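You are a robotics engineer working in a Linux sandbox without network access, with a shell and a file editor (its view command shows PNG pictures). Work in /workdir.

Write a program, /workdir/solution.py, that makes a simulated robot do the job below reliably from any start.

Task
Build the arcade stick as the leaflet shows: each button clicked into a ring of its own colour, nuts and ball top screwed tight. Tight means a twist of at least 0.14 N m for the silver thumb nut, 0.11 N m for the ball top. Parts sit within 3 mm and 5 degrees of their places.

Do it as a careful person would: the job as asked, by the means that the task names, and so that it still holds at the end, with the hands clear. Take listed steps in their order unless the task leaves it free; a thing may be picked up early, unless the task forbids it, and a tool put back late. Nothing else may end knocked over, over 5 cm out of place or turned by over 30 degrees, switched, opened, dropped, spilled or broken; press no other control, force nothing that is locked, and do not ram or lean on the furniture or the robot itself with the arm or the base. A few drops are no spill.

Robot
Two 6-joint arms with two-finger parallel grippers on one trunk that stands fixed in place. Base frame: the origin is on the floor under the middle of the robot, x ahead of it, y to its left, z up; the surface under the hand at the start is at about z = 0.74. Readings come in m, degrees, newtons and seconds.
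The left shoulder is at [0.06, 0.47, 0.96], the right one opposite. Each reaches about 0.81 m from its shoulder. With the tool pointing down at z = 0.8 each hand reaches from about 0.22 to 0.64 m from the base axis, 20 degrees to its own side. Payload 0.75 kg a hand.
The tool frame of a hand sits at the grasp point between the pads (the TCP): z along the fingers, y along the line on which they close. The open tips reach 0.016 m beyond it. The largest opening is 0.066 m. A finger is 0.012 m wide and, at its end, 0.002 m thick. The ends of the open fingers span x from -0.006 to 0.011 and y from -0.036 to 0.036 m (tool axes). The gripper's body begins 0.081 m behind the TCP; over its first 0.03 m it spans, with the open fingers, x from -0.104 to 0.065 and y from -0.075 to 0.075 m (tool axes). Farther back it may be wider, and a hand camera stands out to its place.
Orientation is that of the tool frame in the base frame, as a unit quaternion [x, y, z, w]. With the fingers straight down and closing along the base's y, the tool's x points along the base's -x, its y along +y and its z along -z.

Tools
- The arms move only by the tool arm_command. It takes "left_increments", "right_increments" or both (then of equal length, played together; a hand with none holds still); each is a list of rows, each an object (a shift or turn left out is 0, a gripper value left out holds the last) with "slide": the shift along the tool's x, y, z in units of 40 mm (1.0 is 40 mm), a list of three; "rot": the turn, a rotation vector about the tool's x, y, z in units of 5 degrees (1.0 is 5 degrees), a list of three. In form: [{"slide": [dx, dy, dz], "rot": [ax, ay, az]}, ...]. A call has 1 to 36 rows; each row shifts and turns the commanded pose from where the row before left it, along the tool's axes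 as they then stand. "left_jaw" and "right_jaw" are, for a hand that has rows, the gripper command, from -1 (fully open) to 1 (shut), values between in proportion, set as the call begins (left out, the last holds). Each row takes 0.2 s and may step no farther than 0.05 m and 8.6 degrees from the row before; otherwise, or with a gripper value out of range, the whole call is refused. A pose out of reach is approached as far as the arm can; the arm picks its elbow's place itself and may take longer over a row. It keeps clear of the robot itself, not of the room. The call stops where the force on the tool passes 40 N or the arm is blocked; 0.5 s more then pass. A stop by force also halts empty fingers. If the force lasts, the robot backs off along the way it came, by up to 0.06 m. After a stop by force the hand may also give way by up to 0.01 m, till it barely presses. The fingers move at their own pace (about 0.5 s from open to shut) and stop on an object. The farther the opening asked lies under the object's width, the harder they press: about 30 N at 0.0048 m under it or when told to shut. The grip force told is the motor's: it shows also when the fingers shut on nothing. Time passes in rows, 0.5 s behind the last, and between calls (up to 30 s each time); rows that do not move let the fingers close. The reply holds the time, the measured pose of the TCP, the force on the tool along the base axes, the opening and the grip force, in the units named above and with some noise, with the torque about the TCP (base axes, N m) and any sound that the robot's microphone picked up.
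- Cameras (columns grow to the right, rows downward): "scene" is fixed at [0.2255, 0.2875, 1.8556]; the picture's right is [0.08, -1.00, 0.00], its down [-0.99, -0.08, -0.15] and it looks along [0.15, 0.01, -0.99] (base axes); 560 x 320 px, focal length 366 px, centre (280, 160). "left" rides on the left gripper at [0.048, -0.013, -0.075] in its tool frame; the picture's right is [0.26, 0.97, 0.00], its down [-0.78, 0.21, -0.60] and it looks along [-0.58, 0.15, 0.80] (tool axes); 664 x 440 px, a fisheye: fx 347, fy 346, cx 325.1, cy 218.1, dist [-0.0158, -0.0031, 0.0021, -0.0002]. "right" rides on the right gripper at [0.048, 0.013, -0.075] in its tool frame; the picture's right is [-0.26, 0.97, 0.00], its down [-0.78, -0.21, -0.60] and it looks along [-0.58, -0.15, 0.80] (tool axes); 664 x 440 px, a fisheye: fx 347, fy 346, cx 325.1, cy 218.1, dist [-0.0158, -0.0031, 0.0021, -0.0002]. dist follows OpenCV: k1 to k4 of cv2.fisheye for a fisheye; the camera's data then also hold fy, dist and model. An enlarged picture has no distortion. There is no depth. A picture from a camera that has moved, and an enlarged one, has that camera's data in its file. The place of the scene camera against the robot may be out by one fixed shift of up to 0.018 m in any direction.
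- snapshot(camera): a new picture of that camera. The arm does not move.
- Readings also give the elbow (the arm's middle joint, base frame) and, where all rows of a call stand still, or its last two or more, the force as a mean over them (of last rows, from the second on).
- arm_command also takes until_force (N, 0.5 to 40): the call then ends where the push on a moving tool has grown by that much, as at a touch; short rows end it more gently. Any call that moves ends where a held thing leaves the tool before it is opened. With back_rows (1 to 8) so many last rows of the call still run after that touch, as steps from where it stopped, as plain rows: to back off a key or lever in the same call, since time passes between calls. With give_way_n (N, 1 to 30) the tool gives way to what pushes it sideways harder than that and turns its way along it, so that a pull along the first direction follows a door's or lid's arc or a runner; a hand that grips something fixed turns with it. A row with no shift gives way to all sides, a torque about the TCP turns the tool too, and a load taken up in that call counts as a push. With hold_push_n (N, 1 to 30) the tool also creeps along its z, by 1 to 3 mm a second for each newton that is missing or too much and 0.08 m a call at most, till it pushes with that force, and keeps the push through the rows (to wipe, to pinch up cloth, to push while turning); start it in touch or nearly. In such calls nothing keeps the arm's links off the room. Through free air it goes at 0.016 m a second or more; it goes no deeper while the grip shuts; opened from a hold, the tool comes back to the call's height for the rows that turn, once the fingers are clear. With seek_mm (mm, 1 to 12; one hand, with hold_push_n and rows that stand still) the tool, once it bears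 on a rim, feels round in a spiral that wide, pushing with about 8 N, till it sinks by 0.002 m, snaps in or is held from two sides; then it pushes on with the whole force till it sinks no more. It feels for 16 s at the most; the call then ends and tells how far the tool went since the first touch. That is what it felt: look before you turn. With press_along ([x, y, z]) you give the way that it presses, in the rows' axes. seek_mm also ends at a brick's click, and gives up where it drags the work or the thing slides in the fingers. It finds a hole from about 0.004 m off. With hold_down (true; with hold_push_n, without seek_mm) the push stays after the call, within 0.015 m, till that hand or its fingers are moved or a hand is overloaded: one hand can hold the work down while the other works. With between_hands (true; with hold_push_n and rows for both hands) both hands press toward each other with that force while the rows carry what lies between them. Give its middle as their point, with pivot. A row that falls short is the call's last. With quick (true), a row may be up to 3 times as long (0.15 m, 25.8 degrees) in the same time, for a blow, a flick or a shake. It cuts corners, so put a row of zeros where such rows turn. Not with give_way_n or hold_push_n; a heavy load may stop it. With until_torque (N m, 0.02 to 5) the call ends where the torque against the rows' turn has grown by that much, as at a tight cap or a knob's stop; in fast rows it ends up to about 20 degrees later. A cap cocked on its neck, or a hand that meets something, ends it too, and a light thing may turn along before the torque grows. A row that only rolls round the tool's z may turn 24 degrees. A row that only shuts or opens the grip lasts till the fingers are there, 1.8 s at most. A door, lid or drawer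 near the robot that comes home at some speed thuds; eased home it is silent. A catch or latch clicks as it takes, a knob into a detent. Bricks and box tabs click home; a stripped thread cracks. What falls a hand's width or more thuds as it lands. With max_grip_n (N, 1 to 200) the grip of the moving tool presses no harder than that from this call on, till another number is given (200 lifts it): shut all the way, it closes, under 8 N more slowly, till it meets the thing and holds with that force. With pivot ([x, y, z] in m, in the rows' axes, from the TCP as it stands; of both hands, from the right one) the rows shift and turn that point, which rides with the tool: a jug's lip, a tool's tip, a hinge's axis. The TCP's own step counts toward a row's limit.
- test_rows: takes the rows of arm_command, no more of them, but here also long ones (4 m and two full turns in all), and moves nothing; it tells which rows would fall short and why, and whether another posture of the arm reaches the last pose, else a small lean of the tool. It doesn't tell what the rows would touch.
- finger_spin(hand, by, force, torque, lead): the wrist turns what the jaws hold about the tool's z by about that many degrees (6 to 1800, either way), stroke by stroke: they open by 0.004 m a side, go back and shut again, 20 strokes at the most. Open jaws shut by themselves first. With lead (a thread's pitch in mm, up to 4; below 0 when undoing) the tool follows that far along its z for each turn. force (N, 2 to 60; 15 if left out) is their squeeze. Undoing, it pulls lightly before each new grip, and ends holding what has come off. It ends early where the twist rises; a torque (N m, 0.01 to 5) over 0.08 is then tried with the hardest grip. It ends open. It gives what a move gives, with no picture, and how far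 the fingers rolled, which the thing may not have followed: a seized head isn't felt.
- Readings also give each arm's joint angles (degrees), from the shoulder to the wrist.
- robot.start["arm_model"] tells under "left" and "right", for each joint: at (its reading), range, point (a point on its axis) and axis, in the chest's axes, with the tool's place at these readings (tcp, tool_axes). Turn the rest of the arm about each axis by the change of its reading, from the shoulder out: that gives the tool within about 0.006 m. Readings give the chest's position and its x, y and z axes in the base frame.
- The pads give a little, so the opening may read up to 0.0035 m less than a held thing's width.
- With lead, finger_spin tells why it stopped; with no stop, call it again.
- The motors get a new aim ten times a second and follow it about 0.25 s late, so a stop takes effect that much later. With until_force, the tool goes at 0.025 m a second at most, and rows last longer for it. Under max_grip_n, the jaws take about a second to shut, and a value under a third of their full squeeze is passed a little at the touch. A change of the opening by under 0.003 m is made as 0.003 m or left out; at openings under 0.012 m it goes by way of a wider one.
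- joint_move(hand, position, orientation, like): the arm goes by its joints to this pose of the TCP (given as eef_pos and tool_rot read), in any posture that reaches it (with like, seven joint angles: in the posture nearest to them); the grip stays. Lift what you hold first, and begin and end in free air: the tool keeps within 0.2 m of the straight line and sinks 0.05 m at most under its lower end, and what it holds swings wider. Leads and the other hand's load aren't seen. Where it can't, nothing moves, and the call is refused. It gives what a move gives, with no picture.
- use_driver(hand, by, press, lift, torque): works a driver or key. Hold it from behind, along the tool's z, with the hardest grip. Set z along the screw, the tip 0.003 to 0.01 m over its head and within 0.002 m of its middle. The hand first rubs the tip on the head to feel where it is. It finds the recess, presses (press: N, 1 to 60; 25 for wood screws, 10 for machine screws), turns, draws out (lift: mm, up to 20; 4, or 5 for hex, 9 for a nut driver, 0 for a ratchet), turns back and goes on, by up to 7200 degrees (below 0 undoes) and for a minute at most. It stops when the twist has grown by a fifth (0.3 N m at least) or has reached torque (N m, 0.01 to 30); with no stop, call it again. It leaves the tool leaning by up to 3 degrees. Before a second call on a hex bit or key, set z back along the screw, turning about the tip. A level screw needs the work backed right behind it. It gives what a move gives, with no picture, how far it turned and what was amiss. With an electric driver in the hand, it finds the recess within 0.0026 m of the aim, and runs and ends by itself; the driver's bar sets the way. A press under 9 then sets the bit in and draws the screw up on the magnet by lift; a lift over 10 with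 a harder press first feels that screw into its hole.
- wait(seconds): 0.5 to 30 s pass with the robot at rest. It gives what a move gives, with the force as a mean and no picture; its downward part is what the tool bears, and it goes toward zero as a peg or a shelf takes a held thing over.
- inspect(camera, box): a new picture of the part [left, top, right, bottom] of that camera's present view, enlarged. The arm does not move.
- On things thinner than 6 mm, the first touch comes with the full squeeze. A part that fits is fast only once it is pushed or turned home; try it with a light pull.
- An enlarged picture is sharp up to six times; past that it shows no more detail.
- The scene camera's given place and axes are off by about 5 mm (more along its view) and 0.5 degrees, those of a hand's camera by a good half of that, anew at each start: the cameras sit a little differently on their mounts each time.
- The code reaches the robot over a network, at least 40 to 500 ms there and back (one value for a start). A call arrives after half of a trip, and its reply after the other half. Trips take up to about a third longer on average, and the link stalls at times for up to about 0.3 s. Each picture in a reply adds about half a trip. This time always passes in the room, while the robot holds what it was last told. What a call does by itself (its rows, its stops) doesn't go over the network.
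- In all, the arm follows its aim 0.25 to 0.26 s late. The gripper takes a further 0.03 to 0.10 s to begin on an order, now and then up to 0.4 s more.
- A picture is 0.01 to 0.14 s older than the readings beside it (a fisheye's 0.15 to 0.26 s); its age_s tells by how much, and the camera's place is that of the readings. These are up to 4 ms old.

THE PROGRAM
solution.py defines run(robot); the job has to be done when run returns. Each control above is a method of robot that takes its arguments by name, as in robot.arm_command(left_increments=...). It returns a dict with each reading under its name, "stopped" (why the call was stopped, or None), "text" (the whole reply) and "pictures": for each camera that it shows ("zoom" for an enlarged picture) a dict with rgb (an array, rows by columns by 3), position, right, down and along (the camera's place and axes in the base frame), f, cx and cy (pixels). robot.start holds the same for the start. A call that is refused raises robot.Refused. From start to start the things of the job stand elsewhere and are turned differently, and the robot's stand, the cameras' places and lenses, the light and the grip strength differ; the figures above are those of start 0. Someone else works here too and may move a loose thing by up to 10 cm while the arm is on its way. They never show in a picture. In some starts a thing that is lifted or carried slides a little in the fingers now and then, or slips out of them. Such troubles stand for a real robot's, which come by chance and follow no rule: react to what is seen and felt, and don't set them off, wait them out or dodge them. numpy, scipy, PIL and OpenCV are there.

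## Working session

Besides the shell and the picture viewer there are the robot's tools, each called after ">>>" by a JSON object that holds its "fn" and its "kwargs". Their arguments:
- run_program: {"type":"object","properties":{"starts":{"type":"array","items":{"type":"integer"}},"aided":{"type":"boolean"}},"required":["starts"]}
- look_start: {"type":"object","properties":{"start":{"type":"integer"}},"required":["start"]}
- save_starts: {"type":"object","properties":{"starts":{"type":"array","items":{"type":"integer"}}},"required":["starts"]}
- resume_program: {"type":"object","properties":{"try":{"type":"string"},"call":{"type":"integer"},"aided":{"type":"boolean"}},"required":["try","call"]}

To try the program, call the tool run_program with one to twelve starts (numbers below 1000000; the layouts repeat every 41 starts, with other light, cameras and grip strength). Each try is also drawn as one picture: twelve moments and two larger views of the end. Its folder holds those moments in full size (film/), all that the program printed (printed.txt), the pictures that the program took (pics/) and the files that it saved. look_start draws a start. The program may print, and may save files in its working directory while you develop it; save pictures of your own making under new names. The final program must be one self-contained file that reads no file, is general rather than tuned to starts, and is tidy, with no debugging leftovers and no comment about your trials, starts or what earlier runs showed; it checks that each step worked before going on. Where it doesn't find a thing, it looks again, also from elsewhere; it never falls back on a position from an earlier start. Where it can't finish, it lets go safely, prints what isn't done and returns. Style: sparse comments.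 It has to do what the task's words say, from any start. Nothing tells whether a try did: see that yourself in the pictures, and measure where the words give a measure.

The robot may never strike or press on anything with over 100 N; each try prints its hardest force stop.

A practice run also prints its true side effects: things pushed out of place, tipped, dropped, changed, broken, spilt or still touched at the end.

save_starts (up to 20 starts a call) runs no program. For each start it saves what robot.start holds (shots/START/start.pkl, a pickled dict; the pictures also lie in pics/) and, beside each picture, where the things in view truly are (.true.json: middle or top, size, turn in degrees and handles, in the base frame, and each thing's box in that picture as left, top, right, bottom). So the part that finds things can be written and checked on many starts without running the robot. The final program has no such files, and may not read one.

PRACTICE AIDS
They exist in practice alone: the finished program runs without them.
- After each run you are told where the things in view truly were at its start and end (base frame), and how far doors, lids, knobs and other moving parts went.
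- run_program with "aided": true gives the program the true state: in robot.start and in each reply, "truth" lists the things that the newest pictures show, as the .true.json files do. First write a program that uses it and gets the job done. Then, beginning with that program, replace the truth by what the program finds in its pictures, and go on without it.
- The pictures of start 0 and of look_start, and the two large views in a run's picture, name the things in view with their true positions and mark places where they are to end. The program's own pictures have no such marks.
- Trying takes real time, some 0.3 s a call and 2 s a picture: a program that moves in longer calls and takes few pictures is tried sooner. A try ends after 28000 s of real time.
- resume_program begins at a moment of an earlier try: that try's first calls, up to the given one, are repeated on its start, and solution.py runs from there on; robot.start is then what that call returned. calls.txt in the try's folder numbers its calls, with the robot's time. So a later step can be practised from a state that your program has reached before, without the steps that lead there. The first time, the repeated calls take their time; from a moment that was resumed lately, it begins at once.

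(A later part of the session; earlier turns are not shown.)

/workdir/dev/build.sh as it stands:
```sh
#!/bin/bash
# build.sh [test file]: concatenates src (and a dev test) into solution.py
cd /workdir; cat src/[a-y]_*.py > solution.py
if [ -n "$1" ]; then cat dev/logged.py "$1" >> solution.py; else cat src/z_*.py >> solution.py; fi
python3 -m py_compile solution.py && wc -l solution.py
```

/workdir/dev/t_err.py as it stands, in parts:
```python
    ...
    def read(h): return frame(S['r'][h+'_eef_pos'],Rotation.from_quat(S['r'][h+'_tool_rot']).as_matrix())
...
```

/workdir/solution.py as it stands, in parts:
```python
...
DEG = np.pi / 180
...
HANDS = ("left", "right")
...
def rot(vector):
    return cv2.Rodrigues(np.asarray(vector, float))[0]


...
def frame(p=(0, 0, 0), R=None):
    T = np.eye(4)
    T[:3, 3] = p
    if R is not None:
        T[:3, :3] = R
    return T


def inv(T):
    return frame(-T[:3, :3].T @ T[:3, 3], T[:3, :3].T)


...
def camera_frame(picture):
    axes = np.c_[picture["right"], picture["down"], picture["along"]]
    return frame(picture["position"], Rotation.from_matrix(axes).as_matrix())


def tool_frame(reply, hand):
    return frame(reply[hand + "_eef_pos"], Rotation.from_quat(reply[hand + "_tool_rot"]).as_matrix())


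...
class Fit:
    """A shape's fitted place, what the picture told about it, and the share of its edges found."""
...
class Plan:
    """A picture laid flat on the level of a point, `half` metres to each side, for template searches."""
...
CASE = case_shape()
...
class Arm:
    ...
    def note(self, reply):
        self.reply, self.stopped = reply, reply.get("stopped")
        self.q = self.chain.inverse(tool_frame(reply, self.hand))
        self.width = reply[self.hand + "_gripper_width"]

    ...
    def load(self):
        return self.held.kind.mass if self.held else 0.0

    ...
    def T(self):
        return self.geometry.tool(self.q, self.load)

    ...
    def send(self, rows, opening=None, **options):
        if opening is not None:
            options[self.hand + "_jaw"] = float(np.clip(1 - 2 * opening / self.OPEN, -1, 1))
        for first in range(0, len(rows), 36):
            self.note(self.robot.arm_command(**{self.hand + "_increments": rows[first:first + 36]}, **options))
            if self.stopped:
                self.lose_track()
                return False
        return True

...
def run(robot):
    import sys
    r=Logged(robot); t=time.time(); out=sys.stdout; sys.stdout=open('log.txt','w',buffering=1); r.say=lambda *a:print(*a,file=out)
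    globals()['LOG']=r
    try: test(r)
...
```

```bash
        for via, height in itertools.product(([], [home]), floor + np.arange(0, 0.3, 0.012)):
            poses = [arm.within_reach(lifted(P, max(0.0, height - P[2, 3]))) for P in (start, *via, goal)]
            if any(arm.geometry.joints(P) is None for P in poses[1:]):
                continue
            if arm.geometry.joints(poses[0]) is None:
                poses = poses[1:]
            across = arm.way(poses[1:], 0.012, 6 * DEG, arm.joints(poses[0])) or [arm.joints(poses[0])]
            if all(terrain.clearance(apply(arm.geometry.tool(q), body)) > headroom for q in across):
                break
        else:
            raise Trouble("no free way")
        ends = [P for P, near in ((poses[0], start), (poses[-1], goal)) if norm(gap(P, near)) > 0.001]
        poses = [P for P in poses if any(P is end for end in ends) or not (P is poses[0] or P is poses[-1])] + [goal]
        stride, turn = (0.03, 14 * DEG) if arm.held else (0.05, 18 * DEG)
        if not arm.follow(arm.way(poses, stride, turn), opening=opening, quick=True):
            raise Trouble(f"the {arm.hand} arm was stopped on its way: {arm.stopped}")
        arm.parked = T is None

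    def viewpoints(self, arm, point, distance):
        """Poses from which the camera sees a point between the fingers, with the sight line's lean and the joints."""
        sight = DOWN @ unit([-0.45, -0.12 * arm.chain.side, 0.88])
        terrain, body = self.terrain(0.04), hand_points(arm.OPEN)[::3]
        outward = unit((point - arm.chain.shoulder) * [1, 1, 0])
        leans = [(0, 0)] + list(itertools.product((15, 30, 45, 60), (0, -45, 45, -100, 100, 180)))
        for (lean, side), turn in itertools.product(np.array(leans) * DEG, np.arange(0, 360, 20) * DEG):
            along = np.sin(lean) * rot_z(side) @ outward - np.cos(lean) * UP
            R = swing(-UP, along) @ rot_z(turn) @ swing(sight, -UP) @ DOWN
            T = frame(point - along * distance / np.cos(lean) ** 0.7 - R @ arm.geometry.mount[:3, 3], R)
            if R[2, 2] < -0.6 and T[0, 3] > 0.22 and arm.chain.side * T[1, 3] < 0.1:
                q = arm.geometry.joints(T, spare=0.015)
                if q is not None and abs(q[3]) < 55 * DEG and terrain.clearance(apply(T, body)) > 0.04:
                    yield T, lean, q

    def look_at(self, arm, point, distance):
        """Takes the camera to a near view of a point from well above."""
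        options = list(self.viewpoints(arm, point, distance))
        if not options:
            raise Trouble("no view of a place")
        self.travel(arm, min(options, key=lambda o: 4 * o[1] + np.abs(o[2] - arm.q).max())[0], arm.OPEN)

    def cover(self, arm, view, without=None):
        """Brings a view up to date with the calibration and with what may hide a thing in it."""
        tool = arm.geometry.tool(*view.posture)
        view.T, view.blockers = tool @ arm.geometry.mount, [(fingers(arm.width, 0.7), tool)] + self.things(without)
        if arm.held and arm.held is not without:
            view.blockers.append((arm.held.kind.shape, tool @ arm.grip))
        return view

    @staticmethod
    def seek(view, shape, guess, span, turns=(0,), grain=0.002):
        """The best fit of a shape within `span` of a guess."""
        extent = np.abs(shape.samples[:, :2]).max()
        plan = Plan(view, guess[:3, 3] + UP * shape.samples[:, 2].mean(), span + 1.3 * extent, grain)
        poses = [frame(guess[:3, 3], rot_z(turn) @ guess[:3, :3]) for turn in turns]
        doubt = spread(0.02, 0.02, 0.015, 4 * DEG, 4 * DEG, 6 * DEG)
        fits = [fit_shape(view, shape, T, doubt, 3 * grain) for T in plan.best_places(shape, poses, span)]
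        return max(fits, key=lambda fit: fit.score * np.sqrt(fit.count), default=Fit(guess))

    def sight(self, arm, view):
        """Fits the case, or the panel once it is on, and improves the calibration; where it seems to be."""
        panel = next((part for part in self.parts if part.kind is PANEL and part.fitted), None)
        landmark, shape = (self.lid, PANEL.shape) if panel else (self.case, CASE)
        self.cover(arm, view, panel or self.case)
        doubt = self.calibration.doubt(arm.geometry, view.posture, landmark.T[:3, 3], landmark)
        span = 3 * np.sqrt(np.trace(doubt[:3, :3])) + 0.2 * np.sqrt(doubt[5, 5])
        if span > 0.015:
            fit = self.seek(view, shape, landmark.T, min(span + 0.01, 0.08), np.arange(-9, 10, 3) * DEG)
        else:
            fit = fit_shape(view, shape, landmark.T, 4 * doubt, span / 2)
        trace('sight', arm.hand, 'span %.0f' % (span * 1e3), fit, landmark.T, view, shape)
        if fit.score < 0.42 or fit.count < 50:
            return None
        seen = inv(view.T) @ fit.T
        self.calibration.add(arm.geometry, view, fit, landmark)
        return self.cover(arm, view).T @ seen

    def sight_fingers(self, arm):
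        view = arm.picture()
        fit = fit_shape(view, fingers(arm.width), arm.T, spread(*[4 * MM] * 3, *[0.3 * DEG] * 3), 0.005)
        trace('fingers', arm.hand, '', fit, arm.T)
        if fit.score > 0.6:
            self.calibration.add(arm.geometry, view, fit)
        return self.cover(arm, view)

    def find_case(self):
        arm = self.arms[0]
        for y, height in ((0.22, 0.42), (0.1, 0.36), (0.33, 0.36), (0.0, 0.42)):
            middle = np.array([0.44, y, self.TABLE])
            self.look_at(arm, middle, height)
            view = self.sight_fingers(arm)
            rough = self.seek(view, CASE, frame(middle), 0.25, np.arange(-12, 13, 4) * DEG, 0.003)
            trace('rough', '', '', rough, frame(middle), view, CASE)
            view = self.cover(arm, arm.picture(rough.T[:3, 3], 0.36))
            fit = self.seek(view, CASE, rough.T, 0.02, np.arange(-4, 5, 2) * DEG)
            trace('case', '', '', fit, frame(middle), view, CASE)
            if fit.score > 0.5 and fit.count > 250:
                level = frame([*fit.T[:2, 3], self.TABLE], rot_z(yaw_of(fit.T)))
                self.case = Landmark(level, spread(0.05, 0.05, 0.01, 0.05 * DEG, 0.05 * DEG, 10 * DEG))
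                self.calibration.add(arm.geometry, view, fit, self.case)
                return
        raise Trouble("the case was not found")

    def calibrate(self, arm):
        """Looks at the case from the poses that tell the most about the arm's errors."""
        sighted, tried = 0, []
        for _ in range(14):
            middle = self.case.T[:3, 3] + 0.02 * UP
            options = [o for distance in (0.26, 0.36) for o in self.viewpoints(arm, middle, distance)
                       if all(np.abs(o[2] - q).max() > 12 * DEG for q in tried)]

            def worth(option):
                doubt = self.calibration.doubt(arm.geometry, (option[2], 0.0), middle, self.case)
                news = np.linalg.slogdet(doubt)[1] if sighted else 0.0
                return news - 3 * option[1] - 0.3 * np.abs(option[2] - arm.q).max() + 3 * abs(option[0][1, 0])

            T, _, q = max(options, key=worth)
            tried.append(q)
            self.travel(arm, T, arm.OPEN)
            if sighted < 2:
                self.sight_fingers(arm)
            sighted += self.sight(arm, arm.picture(middle, 0.3)) is not None
            if sighted == 7:
                return
        raise Trouble(f"the {arm.hand} arm could not be calibrated")
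E
cat > src/h_handle.py <<'E'


# ---------------------------------------------------------------- taking and setting down

PITCHES = np.arange(-130, 131, 10) * DEG
PLAY = (0.006, 0.0035)


def backed(T, distance):
    return T @ frame([0, 0, -distance])


class Handler(Finder):
    """Takes parts up, hands them on over the mat where one arm cannot do the whole way, and seats them."""

    def easiest(self, arm, kind, pose, grasp, terrains, rise=0.0):
        """Of the turns in which a part looks alike, the one that a grasp suits best: cost, pose and opening."""
        poses = pose @ kind.turns
        tools = poses @ grasp
        above = tools + frame(rise * UP) - np.eye(4)
        spare = np.minimum(np.minimum(arm.spare_reach(tools), arm.spare_reach(above)), arm.spare_reach(backed(tools, 0.02)))
        outward = unit((pose[:3, 3] - arm.chain.shoulder) * [1, 1, 0])
        lean, roll = np.arccos(np.clip(-tools[:, 2, 2], -1, 1)), np.arccos(np.clip(-tools[:, :3, 0] @ outward, -1, 1))
        costs = lean / (12 * DEG) + np.maximum(0.03 - spare, 0) / 0.012 + (roll / (130 * DEG)) ** 4
        best = np.inf, None, None
        for k in np.argsort(costs):
            if costs[k] >= best[0] or spare[k] < 0.005 or lean[k] > 60 * DEG:
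                continue
            for penalty, (play, terrain) in enumerate(itertools.product(PLAY, terrains)):
                opening = min(kind.width + 2 * play, arm.OPEN)
                body = hand_points(opening)
                if costs[k] + penalty < best[0] and all(
                        terrain.clearance(apply(T, body)) > 0 for T in (tools[k], backed(tools[k], 0.025))):
                    q = arm.geometry.joints(tools[k], spare=0.005)
                    if q is not None and abs(q[3]) < 75 * DEG and abs(q[5]) < 165 * DEG:
                        best = costs[k] + penalty, poses[k], opening
                    break
        return best

    def terrains(self, part):
        ground = min(self.ground, apply(part.T, part.kind.corners)[:, 2].min())
        return [self.terrain(margin, part, ground) for margin in (0.006, 0.002)]

    def costs(self, kind, pose, terrains, rise=0.0):
        """What each arm and each lean of its tool would cost for a part in a pose."""
        table = np.full((2, len(PITCHES)), np.inf)
        for (a, arm), (p, pitch) in itertools.product(enumerate(self.arms), enumerate(PITCHES)):
            if abs(pitch) < tilt_of(pose) + 56 * DEG:
                table[a, p] = self.easiest(arm, kind, pose, kind.grasp(pitch), terrains, rise)[0]
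        return table.ravel()

    def resting_places(self, part):
        """Free spots on the mat, for the part standing and, if it has fallen over, also lying."""
        terrain = self.terrain(part.kind.radius + 0.02, part)
        spots = apply(self.case.T, grid(np.arange(-0.15, 0.16, 0.05), np.arange(-0.38, 0.39, 0.04), [0]))
        spots = [p for p in spots if terrain.clearance(p[None]) > -0.002 and p[0] > 0.24]
        spots.sort(key=lambda p: norm(p[:2] - [0.3, 0]))
        turns = (0,) if part.kind.round else np.arange(0, 180, 45) * DEG
        places = [frame(p, rot_z(turn)) for p in spots[:60 // len(turns)] for turn in turns]
        if part.kind.round and tilt_of(part.T) > 45 * DEG:
            for arm in self.arms:
                p = min(spots, key=lambda p: abs(norm((p - arm.chain.shoulder)[:2]) - 0.38) + 0.3 * norm(p - part.middle))
                for turn in np.arange(0, 360, 45) * DEG:
                    R = rot_z(turn) @ rot_y(90 * DEG)
                    places.append(frame(p + part.kind.radius * UP - R[:, 2] * part.kind.height / 2, R))
        return places

    def next_move(self, part, goal, rise, fussy=1.0):
        """The arm, its lean and the place for the first move on the easiest route to the goal."""
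        terrains, relay = self.terrains(part), 3.0
        start, end = self.costs(part.kind, part.T, terrains), fussy * self.costs(part.kind, goal, terrains, rise)
        places, tables, rest = [goal], [end], np.zeros(1)
        if (start + end).min() > start.min() + end.min() + relay or not np.isfinite(start + end).any():
            places += self.resting_places(part)
            tables = np.array([end] + [self.costs(part.kind, place, terrains) for place in places[1:]])
            moves = (tables[:, None] + tables[None]).min(-1) + relay
            rest = np.r_[0, np.full(len(places) - 1, np.inf)]
            for _ in range(3):
                rest = np.minimum(rest, (moves + rest).min(1))
        total = start + np.array(tables) + rest[:, None]
        place, a, p = np.unravel_index(total.argmin(), (len(places), 2, len(PITCHES)))
        if not np.isfinite(total.min()):
            raise Trouble(f"the {part.kind.name} cannot be brought to its place")
        trace('route', part.kind.name, HANDS[a], round(PITCHES[p] / DEG), places[place][:3, 3], 'relay' * bool(place), total.min())
        return self.arms[a], PITCHES[p], places[place]

    def take(self, arm, part, pitch):
        kind, grasp = part.kind, part.kind.grasp(pitch)
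        for attempt in range(3):
            _, pose, opening = self.easiest(arm, kind, part.T, grasp, self.terrains(part))
            if pose is None:
                raise Trouble(f"no grasp for the {kind.name}")
            tool = pose @ grasp
            top = apply(part.T, kind.corners)[:, 2].max() if kind is not LEVER else part.middle[2]
            hover = arm.within_reach(backed(tool, (top + 0.034 - tool[2, 3]) / -tool[2, 2]))
            miss = gap(hover, arm.T)
            if attempt and norm(miss[:3]) < 0.012 and norm(miss[3:]) < 20 * DEG:
                break
            part.T = pose
            self.travel(arm, hover, arm.OPEN)
            self.locate(arm, part)
        arm.go(hover, opening=opening)
        pads = frame(kind.pad)
        arm.settle(backed(tool, 0.008) @ pads, pads, 0.0015, 0.003)
        arm.settle(tool @ pads, pads, 0.001, 0.0015)
        trace('grasp', gap(arm.T, tool), 'opening', opening)
        arm.set_fingers(0.0)
        trace('width', arm.width)
        if not -0.005 < arm.width - kind.width < 0.002:
            self.let_go(arm, opening)
            raise Trouble(f"the fingers missed the {kind.name}")
        arm.grip = inv(arm.T) @ pose
        arm.grip[1, 3] -= apply(arm.grip, kind.touch)[1]
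        arm.held = part
        arm.go(arm.within_reach(lifted(arm.T, 0.02)), stride=0.008)
        self.check_grip(arm, arm.picture())

    def check_grip(self, arm, view):
        """Measures how the part sits between the fingers."""
        part, R = arm.held, block_diag(arm.T[:3, :3], arm.T[:3, :3])
        if arm.width < part.kind.width - 0.006:
            raise Trouble(f"the {part.kind.name} slipped out")
        self.cover(arm, view, part).blockers = view.blockers[:1]
        doubt = R @ spread(0.002, 0.0005, 0.002, 1.5 * DEG, 4 * DEG, 1.5 * DEG) @ R.T
        fit = fit_shape(view, part.kind.shape, arm.T @ arm.grip, doubt, 0.003)
        trace('grip', part.kind.name, '', fit, arm.T @ arm.grip, view, part.kind.shape)
        if fit.score > 0.35:
            arm.grip = inv(arm.T) @ fit.T

    def let_go(self, arm, opening, distance=0.03):
        if arm.held:
            arm.held.T = arm.T @ arm.grip
        arm.held = None
        arm.relax()
        arm.set_fingers(opening)
        arm.go(arm.within_reach(backed(arm.T, distance)), stride=0.012)

    def carry(self, arm, place, rise):
        """Carries the held part to `rise` over a place; the place, turned to suit, and the opening for letting go."""
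        part = arm.held
        _, pose, opening = self.easiest(arm, part.kind, place, inv(arm.grip), self.terrains(part), rise)
        if pose is None:
            raise Trouble(f"the {part.kind.name} sits badly in the hand")
        self.travel(arm, arm.within_reach(lifted(pose, rise) @ inv(arm.grip)))
        return pose, opening

    def set_down(self, arm, place):
        pose, opening = self.carry(arm, place, 0.015)
        self.check_grip(arm, arm.picture())
        arm.settle(lifted(pose, 0.003), arm.grip, 0.003, 0.002)
        arm.press(pose @ inv(arm.grip), 2)
        self.let_go(arm, opening)

    def fetch(self, part, goal, rise, fussy=1.0):
        """Takes a part into the hand that can bring it to its goal."""
        for _ in range(5):
            arm, pitch, place = self.next_move(part, goal, rise, fussy)
            self.take(arm, part, pitch)
            if place is goal:
                return arm
            self.set_down(arm, place)
        raise Trouble(f"the {part.kind.name} did not get near its place")

    def offer(self, arm, seat, entry, pose, across):
        """Holds the part just over its guide, lined up by what the camera sees of both; where it has to go."""
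        part, landmark = arm.held, self.lid or self.case
        turn = inv(landmark.T @ seat) @ pose
        turn[:3, 3] = 0
        for height in (0.006, 0.003):
            view = arm.picture()
            self.check_grip(arm, view)
            seen = self.sight(arm, view)
            pose = (landmark.T if seen is None else seen) @ seat @ turn
            pose = frame(pose[:3, 3], landmark.T[:3, :3] @ seat[:3, :3] @ turn[:3, :3])
            ok = arm.settle(lifted(pose, entry + height), arm.grip, across * height / 0.003, height / 2, part.kind.radius)
            trace('offer', ok, gap(arm.T @ arm.grip, lifted(pose, entry)))
        return pose

    def lower(self, arm, pose, push):
        """Lowers the part, as it now hangs, to a pose; how far it stays above that."""
        now = arm.T @ arm.grip
        arm.press(frame(pose[:3, 3], now[:3, :3]) @ inv(arm.grip), push)
        trace('lower', gap(arm.T @ arm.grip, pose), arm.reply[arm.hand + '_wrist_force'], arm.stopped)
        return (arm.T @ arm.grip)[2, 3] - pose[2, 3]
E
cat > src/g_find.py <<'E'


# ---------------------------------------------------------------- finding the parts

class Finder(Bench):
    """Finds the loose parts and measures where they are."""

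    def locate(self, arm, part, span=0.012):
        """Measures a part anew from where the camera stands."""
        kind = part.kind
        view = self.cover(arm, arm.picture(part.middle, 2 * (max(kind.radius, kind.height / 2) + span)), part)
        turns = (0,) if kind.round else np.arange(-6, 7, 3) * DEG
        plan = Plan(view, part.middle, kind.radius + span + kind.height, max(0.0005, kind.radius / 60))
        poses = [frame(part.T[:3, 3], rot_z(turn) @ part.T[:3, :3]) for turn in turns]
        slant = 0.5 * DEG if tilt_of(part.T) < 3 * DEG else 5 * DEG
        doubt = spread(0.004, 0.004, 0.002, slant, slant, 5 * DEG)
        fits = [fit_shape(view, kind.shape, T, doubt, 0.0025) for T in plan.best_places(kind.shape, poses, span)]
        fit = max(fits, key=lambda fit: fit.score, default=Fit(part.T))
        trace('locate', kind.name, '', fit, part.T, view, kind.shape)
        if fit.score < 0.4:
            raise Trouble(f"the {kind.name} is not where it was")
        part.T = fit.T
E
python3 - <<'E'
p='/workdir/src/c_models.py'; s=open(p).read()
s=s.replace('def hand_points(width):','@functools.lru_cache(maxsize=64)\ndef hand_points(width):'); open(p,'w').write(s)
p='/workdir/src/a_geom.py'; s=open(p).read()
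s=s.replace('import itertools','import functools\nimport itertools'); open(p,'w').write(s)
E
cat > dev/logged.py <<'E'


import pickle, time, traceback
np.set_printoptions(precision=4, suppress=True, linewidth=170)
_U=np.array([1e3,1e3,1e3,57.296,57.296,57.296])
def trace(*a):
    """dev only: logs a line; a Fit is shown against the pose after it, and drawn if a view and a shape follow"""
    out=[]; a=list(a)
    while a:
        x=a.pop(0)
        if isinstance(x,Fit):
            T0=a.pop(0); out.append('%.2f/%d %s'%(x.score,x.count,(gap(x.T,T0)*_U).round(1)))
            if a and isinstance(a[0],View):
                v,sh=a.pop(0),a.pop(0); out.append('pic%d'%LOG.pics)
                LOG.fits.append(dict(tag=out[0],call=LOG.pics,T=x.T,T0=T0,cam=v.T,score=x.score,uv=visible_edges(v,sh,x.T)[1].astype('f4'),posture=v.posture))
        elif isinstance(x,np.ndarray) and x.shape==(6,): out.append(str((x*_U).round(1)))
        elif isinstance(x,float): out.append('%.4g'%x)
        elif x!='' if isinstance(x,str) else True: out.append(str(x))
    print('%4d %4.0fs'%(len(LOG.log),LOG.time),*out)
class Logged:
    def __init__(s,robot):
        s.robot=robot; s.start=robot.start; s.Refused=robot.Refused; s.log=[]; s.extra={}; s.fits=[]; s.time=0; s.pics=0; s.truth=robot.start.get('truth')
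    def __getattr__(s,name):
        def call(**k):
            r=getattr(s.robot,name)(**k)
            s.log.append((name,k,{a:b for a,b in r.items() if a not in('pictures',)},{c:{a:b for a,b in p.items() if a!='rgb'} for c,p in r.get('pictures',{}).items()}))
            s.text=r['text']; s.time=r.get('time',s.time); s.truth=r.get('truth',s.truth)
            if r.get('pictures'): s.pics=len(s.log)
            odd={a:b for a,b in r.items() if b and not a.startswith(('left_','right_','chest','left joints','right joints')) and a not in('pictures','text','time','truth')}
            if odd: trace('   >',name,odd)
            return r
        return call
    def save(s):
        pickle.dump(s.log,open('log.pkl','wb')); pickle.dump(s.extra,open('extra.pkl','wb')); pickle.dump(s.start,open('start.pkl','wb')); pickle.dump(s.fits,open('fits.pkl','wb'))
def run(robot):
    import sys
    r=Logged(robot); t=time.time(); out=sys.stdout; sys.stdout=open('log.txt','w',buffering=1); r.say=lambda *a:print(*a,file=out)
    globals()['LOG']=r
    try: test(r)
    except Exception: print(traceback.format_exc()); r.say(traceback.format_exc()[-300:])
    finally: sys.stdout=out; r.save(); print('real %.0f s, sim %.0f s'%(time.time()-t,r.time))
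KINDS={'steel weight':WEIGHT,'encoder board':BOARD,'lever unit':LEVER,'button panel':PANEL,'dust washer':WASHER,'shaft sleeve':SLEEVE,'silver thumb nut':NUT,'arcade button':BUTTON,'ball top':BALL}
def true_parts(truth,shift=np.zeros(3)):
    out=[]
    for t in truth:
        k=next((v for n,v in KINDS.items() if n in t['name']),None)
        if k is None: continue
        yaw=(t['yaw']+90*(k is PANEL))*DEG
        p=Part(k,frame(np.array(t['centre'])-k.height/2*UP+shift,rot_z(0 if k.round else yaw)),t['name'].split()[0] if k is BUTTON else None); p.tilt=t['tilt']; out.append(p)
    return out
E
cat > dev/t_1.py <<'E'
def test(robot):
    b=Handler(robot); L,R=b.arms
    b.find_case(); b.calibrate(L)
    PP=np.array([t['centre'] for t in robot.start['truth'] if t['name']=='button panel'][0]); PC=PP+[.037,-.301,0]; PC[2]=.748
    shift=b.case.T[:3,3]-PC; trace('case',gap(b.case.T,frame(PC)))
    b.parts=true_parts(robot.start['truth'],shift)
    b.calibrate(R); trace('case',gap(b.case.T,frame(PC))); shift=b.case.T[:3,3]-PC
    robot.extra['cal']=([a.geometry.errors for a in b.arms],b.case.T)
    for kind,at,z,yaw,entry,rise in((BOARD,BOARD_SEAT,7.7,90,8,20),(WEIGHT,WEIGHT_SEAT,FLOOR,90,6,18),(LEVER,SHAFT,FLOOR,0,12,24),(PANEL,(0,0),RIM,0,16,28)):
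        seat=frame(np.array([*at,z])*MM,rot_z(yaw*DEG))
        for k in range(3):
            try:
                robot.snapshot(camera='scene'); b.parts=[p for p in b.parts if p.fitted]+[p for p in true_parts(robot.truth,shift) if not any(q.fitted and q.kind is p.kind for q in b.parts)]
                part=next(p for p in b.parts if p.kind is kind)
                goal=b.case.T@seat; arm=b.fetch(part,goal,rise*MM); break
            except Trouble as e:
                trace('trouble',e)
                if L.held or R.held: raise
        pose,opening=b.carry(arm,goal,rise*MM)
        pose=b.offer(arm,seat,entry*MM,pose,0.0005)
        b.lower(arm,pose,3); arm.picture()
        b.let_go(arm,opening); part.fitted=True
        b.locate(arm,part); trace('placed',gap(part.T,pose))
    b.travel(L,None); robot.snapshot(camera='scene')
E
cat > dev/show.py <<'E'
"""show.py RUN call[:tag] ... : pictures of a run with the fits drawn -> pics/v.png"""
import sys,pickle,glob,cv2,numpy as np,os,argparse
sys.path.insert(0,'/workdir/dev'); from mont import mont
a=argparse.ArgumentParser(); a.add_argument('run'); a.add_argument('calls',nargs='+'); a.add_argument('-c',type=int,default=3); a.add_argument('-s',type=int,default=520); a.add_argument('-n',action='store_true'); a=a.parse_args()
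ims=[]; run=a.run
for c in a.calls:
    if '/' in c: run,c=c.split('/')
    d=glob.glob('/workdir/runs/'+run)[0]; F=pickle.load(open(d+'/fits.pkl','rb')); c=int(c)
    f=glob.glob(d+'/pics/%03d_*.png'%c)[0]; im=cv2.imread(f)[...,::-1]; im=(255*(im/255.)**.75).astype('u1'); im=cv2.resize(im,None,fx=2,fy=2,interpolation=cv2.INTER_CUBIC)
    for i,x in enumerate([x for x in F if x['call']==c and not a.n]):
        for u in x['uv']: cv2.circle(im,tuple(np.round(((u+.5)*2-.5)*16).astype(int)),28,[(255,0,255),(0,255,255),(255,255,0)][i%3],-1,cv2.LINE_AA,4)
    cv2.putText(im,str(c),(8,40),0,1.4,(255,255,0),3); ims.append(im)
mont(ims,'/workdir/pics/v.png',a.c,a.s)
E
sed -i 's#^import sys; sys.path#def trace(*a): pass\nimport sys; sys.path#' dev/core.py
dev/build.sh dev/t_1.py && cd /tmp && time python3 /workdir/dev/mock.py 0; cat /tmp/log.txt | head -30
```

```text
1343 solution.py
y", line 1308, in run
    try: test(r)
         ~~~~^^^
  File "/workdir/solution.py", line 1322, in test
    b.find_case(); b.calibrate(L)
    ~~~~~~~~~~~^^
  File "/workdir/solution.py", line 1040, in find_case
    raise Trouble("the case was not found")
<run_path>.Trouble: the case was not found

real 2 s, sim 7 s
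rows time 7.200000000000004
   1    2s    > arm_command {'arm_model': {'left': {'at': [24.15, 3.66, 0.0, 85.97, -0.05, 91.34, 24.05], 'range': [[-175.0, 175.0], [-104.0, 70.0], [0.0, 0.0], [2.0, 178.0], [-175.0, 175.0], [-105.0, 126.0], [-175.0, 175.0]], 'point': [[0.06, 0.47, -0.048], [0.06, 0.47, 0.0], [0.06, 0.47, 0.0], [0.1317, 0.4378, 0.2956], [0.3142, 0.356, 0.2969], [0.4054, 0.3151, 0.2975], [0.4039, 0.3159, 0.1928]], 'axis': [[0.0, 0.0, -1.0], [0.4092, 0.9124, 0.0], [0.0, 0.0, 0.0], [0.4092, 0.9124, 0.0], [-0.9124, 0.4092, -0.0065], [0.4092, 0.9124, 0.0009], [0.015, -0.0077, 0.9999]], 'slides': [False, False, False, False, False, False, False], 'tcp': [0.4025, 0.3166, 0.0978], 'tool_axes': [[-0.9999, 0.0009, 0.0142], [0.001, 1.0, 0.0077], [-0.0142, 0.0077, -0.9999]]}, 'right': {'at': [54.41, 28.01, 0.0, 67.73, 0.17, 85.26, 54.05], 'range': [[-175.0, 175.0], [-104.0, 70.0], [0.0, 0.0], [2.0, 178.0], [-175.0, 175.0], [-105.0, 126.0], [-175.0, 175.0]], 'point': [[0.06, -0.47, -0.0481], [0.06, -0.47, 0.0], [0.06, -0.47, 0.0], [0.1726, -0.3127, 0.2369], [0.2884, -0.1508, 0.2169], [0.3463, -0.0699, 0.2069], [0.345, -0.0712, 0.1021]], 'axis': [[0.0, 0.0, 1.0], [-0.8132, 0.582, 0.0], [0.0, 0.0, 0.0], [-0.8132, 0.582, 0.0], [0.579, 0.8091, -0.1], [-0.8131, 0.5822, 0.0029], [-0.0125, -0.0126, -0.9998]], 'slides': [False, False, False, False, False, False, False], 'tcp': [0.3439, -0.0724, 0.0072], 'tool_axes': [[-0.9999, -0.0053, 0.0118], [-0.0054, 0.9999, -0.0125], [-0.0117, -0.0125, -0.9999]]}}}
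   2    3s    > arm_command {'arm_model': {'left': {'at': [24.15, 3.66, 0.0, 85.97, -0.05, 91.34, 24.05], 'range': [[-175.0, 175.0], [-104.0, 70.0], [0.0, 0.0], [2.0, 178.0], [-175.0, 175.0], [-105.0, 126.0], [-175.0, 175.0]], 'point': [[0.06, 0.47, -0.048], [0.06, 0.47, 0.0], [0.06, 0.47, 0.0], [0.1317, 0.4378, 0.2956], [0.3142, 0.356, 0.2969], [0.4054, 0.3151, 0.2975], [0.4039, 0.3159, 0.1928]], 'axis': [[0.0, 0.0, -1.0], [0.4092, 0.9124, 0.0], [0.0, 0.0, 0.0], [0.4092, 0.9124, 0.0], [-0.9124, 0.4092, -0.0065], [0.4092, 0.9124, 0.0009], [0.015, -0.0077, 0.9999]], 'slides': [False, False, False, False, False, False, False], 'tcp': [0.4025, 0.3166, 0.0978], 'tool_axes': [[-0.9999, 0.0009, 0.0142], [0.001, 1.0, 0.0077], [-0.0142, 0.0077, -0.9999]]}, 'right': {'at': [54.41, 28.01, 0.0, 67.73, 0.17, 85.26, 54.05], 'range': [[-175.0, 175.0], [-104.0, 70.0], [0.0, 0.0], [2.0, 178.0], [-175.0, 175.0], [-105.0, 126.0], [-175.0, 175.0]], 'point': [[0.06, -0.47, -0.0481], [0.06, -0.47, 0.0], [0.06, -0.47, 0.0], [0.1726, -0.3127, 0.2369], [0.2884, -0.1508, 0.2169], [0.3463, -0.0699, 0.2069], [0.345, -0.0712, 0.1021]], 'axis': [[0.0, 0.0, 1.0], [-0.8132, 0.582, 0.0], [0.0, 0.0, 0.0], [-0.8132, 0.582, 0.0], [0.579, 0.8091, -0.1], [-0.8131, 0.5822, 0.0029], [-0.0125, -0.0126, -0.9998]], 'slides': [False, False, False, False, False, False, False], 'tcp': [0.3439, -0.0724, 0.0072], 'tool_axes': [[-0.9999, -0.0053, 0.0118], [-0.0054, 0.9999, -0.0125], [-0.0117, -0.0125, -0.9999]]}}}
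   3    3s fingers left 0.84/204 [ 0.6 -1.1 -3.   0.   0.1 -0.2]
   3    3s rough 0.10/755 [-86.3 -51.7   2.9   1.3   0.9  12.5] pic3
   4    3s case 0.17/750 [-74.8 -49.5   4.7   1.4   0.1  17.6] pic4
   5    4s    > arm_command {'arm_model': {'left': {'at': [24.15, 3.66, 0.0, 85.97, -0.05, 91.34, 24.05], 'range': [[-175.0, 175.0], [-104.0, 70.0], [0.0, 0.0], [2.0, 178.0], [-175.0, 175.0], [-105.0, 126.0], [-175.0, 175.0]], 'point': [[0.06, 0.47, -0.048], [0.06, 0.47, 0.0], [0.06, 0.47, 0.0], [0.1317, 0.4378, 0.2956], [0.3142, 0.356, 0.2969], [0.4054, 0.3151, 0.2975], [0.4039, 0.3159, 0.1928]], 'axis': [[0.0, 0.0, -1.0], [0.4092, 0.9124, 0.0], [0.0, 0.0, 0.0], [0.4092, 0.9124, 0.0], [-0.9124, 0.4092, -0.0065], [0.4092, 0.9124, 0.0009], [0.015, -0.0077, 0.9999]], 'slides': [False, False, False, False, False, False, False], 'tcp': [0.4025, 0.3166, 0.0978], 'tool_axes': [[-0.9999, 0.0009, 0.0142], [0.001, 1.0, 0.0077], [-0.0142, 0.0077, -0.9999]]}, 'right': {'at': [54.41, 28.01, 0.0, 67.73, 0.17, 85.26, 54.05], 'range': [[-175.0, 175.0], [-104.0, 70.0], [0.0, 0.0], [2.0, 178.0], [-175.0, 175.0], [-105.0, 126.0], [-175.0, 175.0]], 'point': [[0.06, -0.47, -0.0481], [0.06, -0.47, 0.0], [0.06, -0.47, 0.0], [0.1726, -0.3127, 0.2369], [0.2884, -0.1508, 0.2169], [0.3463, -0.0699, 0.2069], [0.345, -0.0712, 0.1021]], 'axis': [[0.0, 0.0, 1.0], [-0.8132, 0.582, 0.0], [0.0, 0.0, 0.0], [-0.8132, 0.582, 0.0], [0.579, 0.8091, -0.1], [-0.8131, 0.5822, 0.0029], [-0.0125, -0.0126, -0.9998]], 'slides': [False, False, False, False, False, False, False], 'tcp': [0.3439, -0.0724, 0.0072], 'tool_axes': [[-0.9999, -0.0053, 0.0118], [-0.0054, 0.9999, -0.0125], [-0.0117, -0.0125, -0.9999]]}}}
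   6    4s fingers left 0.85/204 [-0.  -0.  -0.  -0.   0.1 -0. ]
   6    4s rough 0.05/701 [203.4 143.4   1.1  -0.2  -1.3  10.7] pic6
   7    4s case 0.06/698 [207.2 142.3   0.6  -0.9  -1.3  12.9] pic7
   8    6s    > arm_command {'arm_model': {'left': {'at': [24.15, 3.66, 0.0, 85.97, -0.05, 91.34, 24.05], 'range': [[-175.0, 175.0], [-104.0, 70.0], [0.0, 0.0], [2.0, 178.0], [-175.0, 175.0], [-105.0, 126.0], [-175.0, 175.0]], 'point': [[0.06, 0.47, -0.048], [0.06, 0.47, 0.0], [0.06, 0.47, 0.0], [0.1317, 0.4378, 0.2956], [0.3142, 0.356, 0.2969], [0.4054, 0.3151, 0.2975], [0.4039, 0.3159, 0.1928]], 'axis': [[0.0, 0.0, -1.0], [0.4092, 0.9124, 0.0], [0.0, 0.0, 0.0], [0.4092, 0.9124, 0.0], [-0.9124, 0.4092, -0.0065], [0.4092, 0.9124, 0.0009], [0.015, -0.0077, 0.9999]], 'slides': [False, False, False, False, False, False, False], 'tcp': [0.4025, 0.3166, 0.0978], 'tool_axes': [[-0.9999, 0.0009, 0.0142], [0.001, 1.0, 0.0077], [-0.0142, 0.0077, -0.9999]]}, 'right': {'at': [54.41, 28.01, 0.0, 67.73, 0.17, 85.26, 54.05], 'range': [[-175.0, 175.0], [-104.0, 70.0], [0.0, 0.0], [2.0, 178.0], [-175.0, 175.0], [-105.0, 126.0], [-175.0, 175.0]], 'point': [[0.06, -0.47, -0.0481], [0.06, -0.47, 0.0], [0.06, -0.47, 0.0], [0.1726, -0.3127, 0.2369], [0.2884, -0.1508, 0.2169], [0.3463, -0.0699, 0.2069], [0.345, -0.0712, 0.1021]], 'axis': [[0.0, 0.0, 1.0], [-0.8132, 0.582, 0.0], [0.0, 0.0, 0.0], [-0.8132, 0.582, 0.0], [0.579, 0.8091, -0.1], [-0.8131, 0.5822, 0.0029], [-0.0125, -0.0126, -0.9998]], 'slides': [False, False, False, False, False, False, False], 'tcp': [0.3439, -0.0724, 0.0072], 'tool_axes': [[-0.9999, -0.0053, 0.0118], [-0.0054, 0.9999, -0.0125], [-0.0117, -0.0125, -0.9999]]}}}
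   9    6s fingers left 0.85/204 [-0. -0. -0. -0.  0. -0.]
   9    6s rough 0.04/614 [62.1  8.9  0.5  0.1 -0.1 11.5] pic9
  10    6s case 0.04/596 [57.6 19.6  4.   0.5 -0.5 16. ] pic10
  11    7s    > arm_command {'arm_model': {'left': {'at': [24.15, 3.66, 0.0, 85.97, -0.05, 91.34, 24.05], 'range': [[-175.0, 175.0], [-104.0, 70.0], [0.0, 0.0], [2.0, 178.0], [-175.0, 175.0], [-105.0, 126.0], [-175.0, 175.0]], 'point': [[0.06, 0.47, -0.048], [0.06, 0.47, 0.0], [0.06, 0.47, 0.0], [0.1317, 0.4378, 0.2956], [0.3142, 0.356, 0.2969], [0.4054, 0.3151, 0.2975], [0.4039, 0.3159, 0.1928]], 'axis': [[0.0, 0.0, -1.0], [0.4092, 0.9124, 0.0], [0.0, 0.0, 0.0], [0.4092, 0.9124, 0.0], [-0.9124, 0.4092, -0.0065], [0.4092, 0.9124, 0.0009], [0.015, -0.0077, 0.9999]], 'slides': [False, False, False, False, False, False, False], 'tcp': [0.4025, 0.3166, 0.0978], 'tool_axes': [[-0.9999, 0.0009, 0.0142], [0.001, 1.0, 0.0077], [-0.0142, 0.0077, -0.9999]]}, 'right': {'at': [54.41, 28.01, 0.0, 67.73, 0.17, 85.26, 54.05], 'range': [[-175.0, 175.0], [-104.0, 70.0], [0.0, 0.0], [2.0, 178.0], [-175.0, 175.0], [-105.0, 126.0], [-175.0, 175.0]], 'point': [[0.06, -0.47, -0.0481], [0.06, -0.47, 0.0], [0.06, -0.47, 0.0], [0.1726, -0.3127, 0.2369], [0.2884, -0.1508, 0.2169], [0.3463, -0.0699, 0.2069], [0.345, -0.0712, 0.1021]], 'axis': [[0.0, 0.0, 1.0], [-0.8132, 0.582, 0.0], [0.0, 0.0, 0.0], [-0.8132, 0.582, 0.0], [0.579, 0.8091, -0.1], [-0.8131, 0.5822, 0.0029], [-0.0125, -0.0126, -0.9998]], 'slides': [False, False, False, False, False, False, False], 'tcp': [0.3439, -0.0724, 0.0072], 'tool_axes': [[-0.9999, -0.0053, 0.0118], [-0.0054, 0.9999, -0.0125], [-0.0117, -0.0125, -0.9999]]}}}
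  12    7s fingers left 0.85/204 [-0. -0. -0. -0.  0. -0.]
  12    7s rough 0.06/705 [-94.1 -81.7   0.1   1.6   0.8  12.5] pic12
  13    7s case 0.07/709 [-96.7 -79.5  -2.4   1.1   1.2  16.7] pic13
Traceback (most recent call last):
  File "/workdir/solution.py", line 1308, in run
    try: test(r)
         ~~~~^^^
  File "/workdir/solution.py", line 1322, in test
    b.find_case(); b.calibrate(L)
    ~~~~~~~~~~~^^
  File "/workdir/solution.py", line 1040, in find_case
    raise Trouble("the case was not found")
<run_path>.Trouble: the case was not found

real	0m2.729s
user	0m2.760s
sys	0m0.084s
```

```bash
cd /workdir; cat > dev/mock.py <<'E'
"""Kinematic stand-in for the robot with blind fits, to catch slips in the code before a real try."""
import sys,pickle,numpy as np,os
from scipy.spatial.transform import Rotation
exec(compile(open('/workdir/solution.py').read(),'solution.py','exec'))
class Mock:
    Refused=RuntimeError
    def __init__(s,n):
        s.start=pickle.load(open(f'/workdir/runs/011_start{n}/start.pkl','rb')); s.T={h:tool_frame(s.start,h) for h in HANDS}; s.M={h:inv(s.T[h])@camera_frame(s.start['pictures'][h]) for h in HANDS}; s.t=0; s.w={h:.066 for h in HANDS}
    def reply(s):
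        r={k:v for k,v in s.start.items() if k not in('pictures','arm_model')}; r.update(stopped=None,text='',time=s.t)
        for h in HANDS: r[h+'_eef_pos']=s.T[h][:3,3].tolist(); r[h+'_tool_rot']=Rotation.from_matrix(s.T[h][:3,:3]).as_quat().tolist(); r[h+'_gripper_width']=s.w[h]
        return r
    def arm_command(s,**k):
        s.t+=.6
        for h in HANDS:
            if h+'_jaw' in k: s.w[h]=(1-k[h+'_jaw'])*.033 or WIDTH[0]
            for w in k.get(h+'_increments',[]): s.T[h]=s.T[h]@frame(np.array(w.get('slide',[0,0,0]))*.04,rot(np.array(w.get('rot',[0,0,0]))*5*DEG)); s.t+=.2
        return s.reply()
    def snapshot(s,camera,key=None):
        p=dict(s.start['pictures'][camera])
        if camera in HANDS: C=s.T[camera]@s.M[camera]; p.update(position=C[:3,3],right=C[:3,0],down=C[:3,1],along=C[:3,2])
        return {'pictures':{key or camera:p},'text':''}
    def inspect(s,camera,box): return s.snapshot(camera,'zoom')
    def __getattr__(s,n): return lambda **k: s.reply()
m=Mock(int(sys.argv[1])); WIDTH=[.02]
PC=np.array([t['centre'] for t in m.start['truth'] if t['name']=='button panel'][0])+[.037,-.301,-.024]
def fit_shape(view,shape,T,cov,reach,prior=None): return Fit(T,np.diag([1e8]*3+[1e6]*3),.9,300)
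Plan.best_places=lambda s,shape,poses,span,count=3:[frame(PC) if shape is CASE else poses[len(poses)//2]]
_take=Handler.take
def take(s,arm,part,pitch): WIDTH[0]=part.kind.width-.001; return _take(s,arm,part,pitch)
Handler.take=take
os.chdir('/tmp'); run(m)
E
dev/build.sh dev/t_1.py && python3 dev/mock.py 1; grep -v -e sight -e fingers /tmp/log.txt | cut -c1-150 | tail -40
```

```text
1343 solution.py
Traceback (most recent call last):
  File "solution.py", line 1308, in run
  File "solution.py", line 1338, in test
  File "solution.py", line 1228, in carry
Trouble: the board sits badly in the hand

real 5 s, sim 65 s
   3    4s rough 0.90/300 [  2. 107.   3.   0.   0.   0.] pic3
   4    4s case 0.90/300 [  2. 107.   3.   0.   0.   0.] pic4
  20   21s case [-0.6 -0.2  1.9 -0.  -0.   0.4]
  37   39s case [-1.4 -0.8  1.5  0.  -0.   0.1]
  38   39s route board left 0 [0.4746 0.2862 0.7572] 1.066
  41   45s locate board 0.90/300 [0. 0. 0. 0. 0. 0.] pic41
  56   62s grasp [ -6.7   4.6 -14.1   0.5   1.5   0.5] opening 0.026
  57   63s width 0.013
  59   65s grip board 0.90/300 [0. 0. 0. 0. 0. 0.] pic59
Traceback (most recent call last):
  File "solution.py", line 1308, in run
  File "solution.py", line 1338, in test
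  File "solution.py", line 1228, in carry
Trouble: the board sits badly in the hand
```

```bash
cd /workdir; sed -i 's#^os.chdir#Arm.FRICTION=Arm.FRICTION*1e-3; Arm.DROOP=Arm.DROOP*0\nos.chdir#' dev/mock.py; python3 dev/mock.py 1; grep -v -e sight -e fingers /tmp/log.txt | cut -c1-150 | tail -40
```

```text
real 6 s, sim 132 s
  52   57s offer True [-0.  0.  3.  0.  0.  0.]
  53   59s lower [-0.  0.  0.  0.  0.  0.] [-0.6, -0.2, 0.9] None
  58   63s locate board 0.90/300 [0. 0. 0. 0. 0. 0.] pic58
  58   63s placed [-0.  0.  0.  0.  0.  0.]
  59   63s route weight left 0 [0.4076 0.2861 0.7535] 2.196
  61   66s locate weight 0.90/300 [0. 0. 0. 0. 0. 0.] pic61
  64   69s grasp [-0.  0.  0.  0.  0.  0.] opening 0.046
  65   71s width 0.033
  67   72s grip weight 0.90/300 [0. 0. 0. 0. 0. 0.] pic67
  69   77s grip weight 0.90/300 [0. 0. 0. 0. 0. 0.] pic69
  70   78s offer True [-0.  0.  6.  0.  0.  0.]
  71   78s grip weight 0.90/300 [0. 0. 0. 0. 0. 0.] pic71
  72   79s offer True [-0.  0.  3.  0.  0.  0.]
  73   81s lower [-0.  0.  0.  0.  0.  0.] [-0.6, -0.2, 0.9] None
  78   85s locate weight 0.90/300 [0. 0. 0. 0. 0. 0.] pic78
  78   85s placed [-0.  0.  0.  0.  0.  0.]
  79   85s route lever unit left 0 [0.4404 0.4042 0.7535] 0.1508
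  81   89s locate lever unit 0.90/300 [0. 0. 0. 0. 0. 0.] pic81
  84   92s grasp [-0. -0.  0. -0.  0. -0.] opening 0.064
  85   93s width 0.051
  87   95s grip lever unit 0.90/300 [0. 0. 0. 0. 0. 0.] pic87
  89  100s grip lever unit 0.90/300 [0. 0. 0. 0. 0. 0.] pic89
  90  101s offer True [-0.  0.  6.  0.  0. -0.]
  91  101s grip lever unit 0.90/300 [0. 0. 0. 0. 0. 0.] pic91
  92  102s offer True [-0.  0.  3.  0.  0. -0.]
  93  104s lower [-0.  0.  0.  0.  0. -0.] [-0.6, -0.2, 0.9] None
  98  108s locate lever unit 0.90/300 [0. 0. 0. 0. 0. 0.] pic98
  98  108s placed [-0.  0.  0.  0.  0. -0.]
  99  108s route panel left 0 [0.4405 0.3262 0.7995] 0.06188
 101  111s locate panel 0.90/300 [0. 0. 0. 0. 0. 0.] pic101
 104  114s grasp [-0. -0.  0. -0.  0. -0.] opening 0.034
 105  116s width 0.021
 107  117s grip panel 0.90/300 [0. 0. 0. 0. 0. 0.] pic107
 109  122s grip panel 0.90/300 [0. 0. 0. 0. 0. 0.] pic109
 110  123s offer True [-0.  0.  6.  0.  0.  0.]
 111  123s grip panel 0.90/300 [0. 0. 0. 0. 0. 0.] pic111
 112  124s offer True [-0.  0.  3.  0.  0.  0.]
 113  126s lower [-0.  0.  0.  0.  0.  0.] [-0.6, -0.2, 0.9] None
 118  130s locate panel 0.90/300 [0. 0. 0. 0. 0. 0.] pic118
 118  130s placed [-0.  0.  0.  0.  0.  0.]
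```

```bash
cd /workdir; sed -i 's/(PANEL,(0,0),RIM,0,16,28)/(PANEL,(0,0),RIM,0,16,58)/' dev/t_1.py; dev/build.sh dev/t_1.py && python3 dev/mock.py 8
```

```text
1343 solution.py
Traceback (most recent call last):
  File "solution.py", line 1308, in run
  File "solution.py", line 1338, in test
  File "solution.py", line 1226, in carry
AttributeError: 'NoneType' object has no attribute 'kind'

real 6 s, sim 64 s
```

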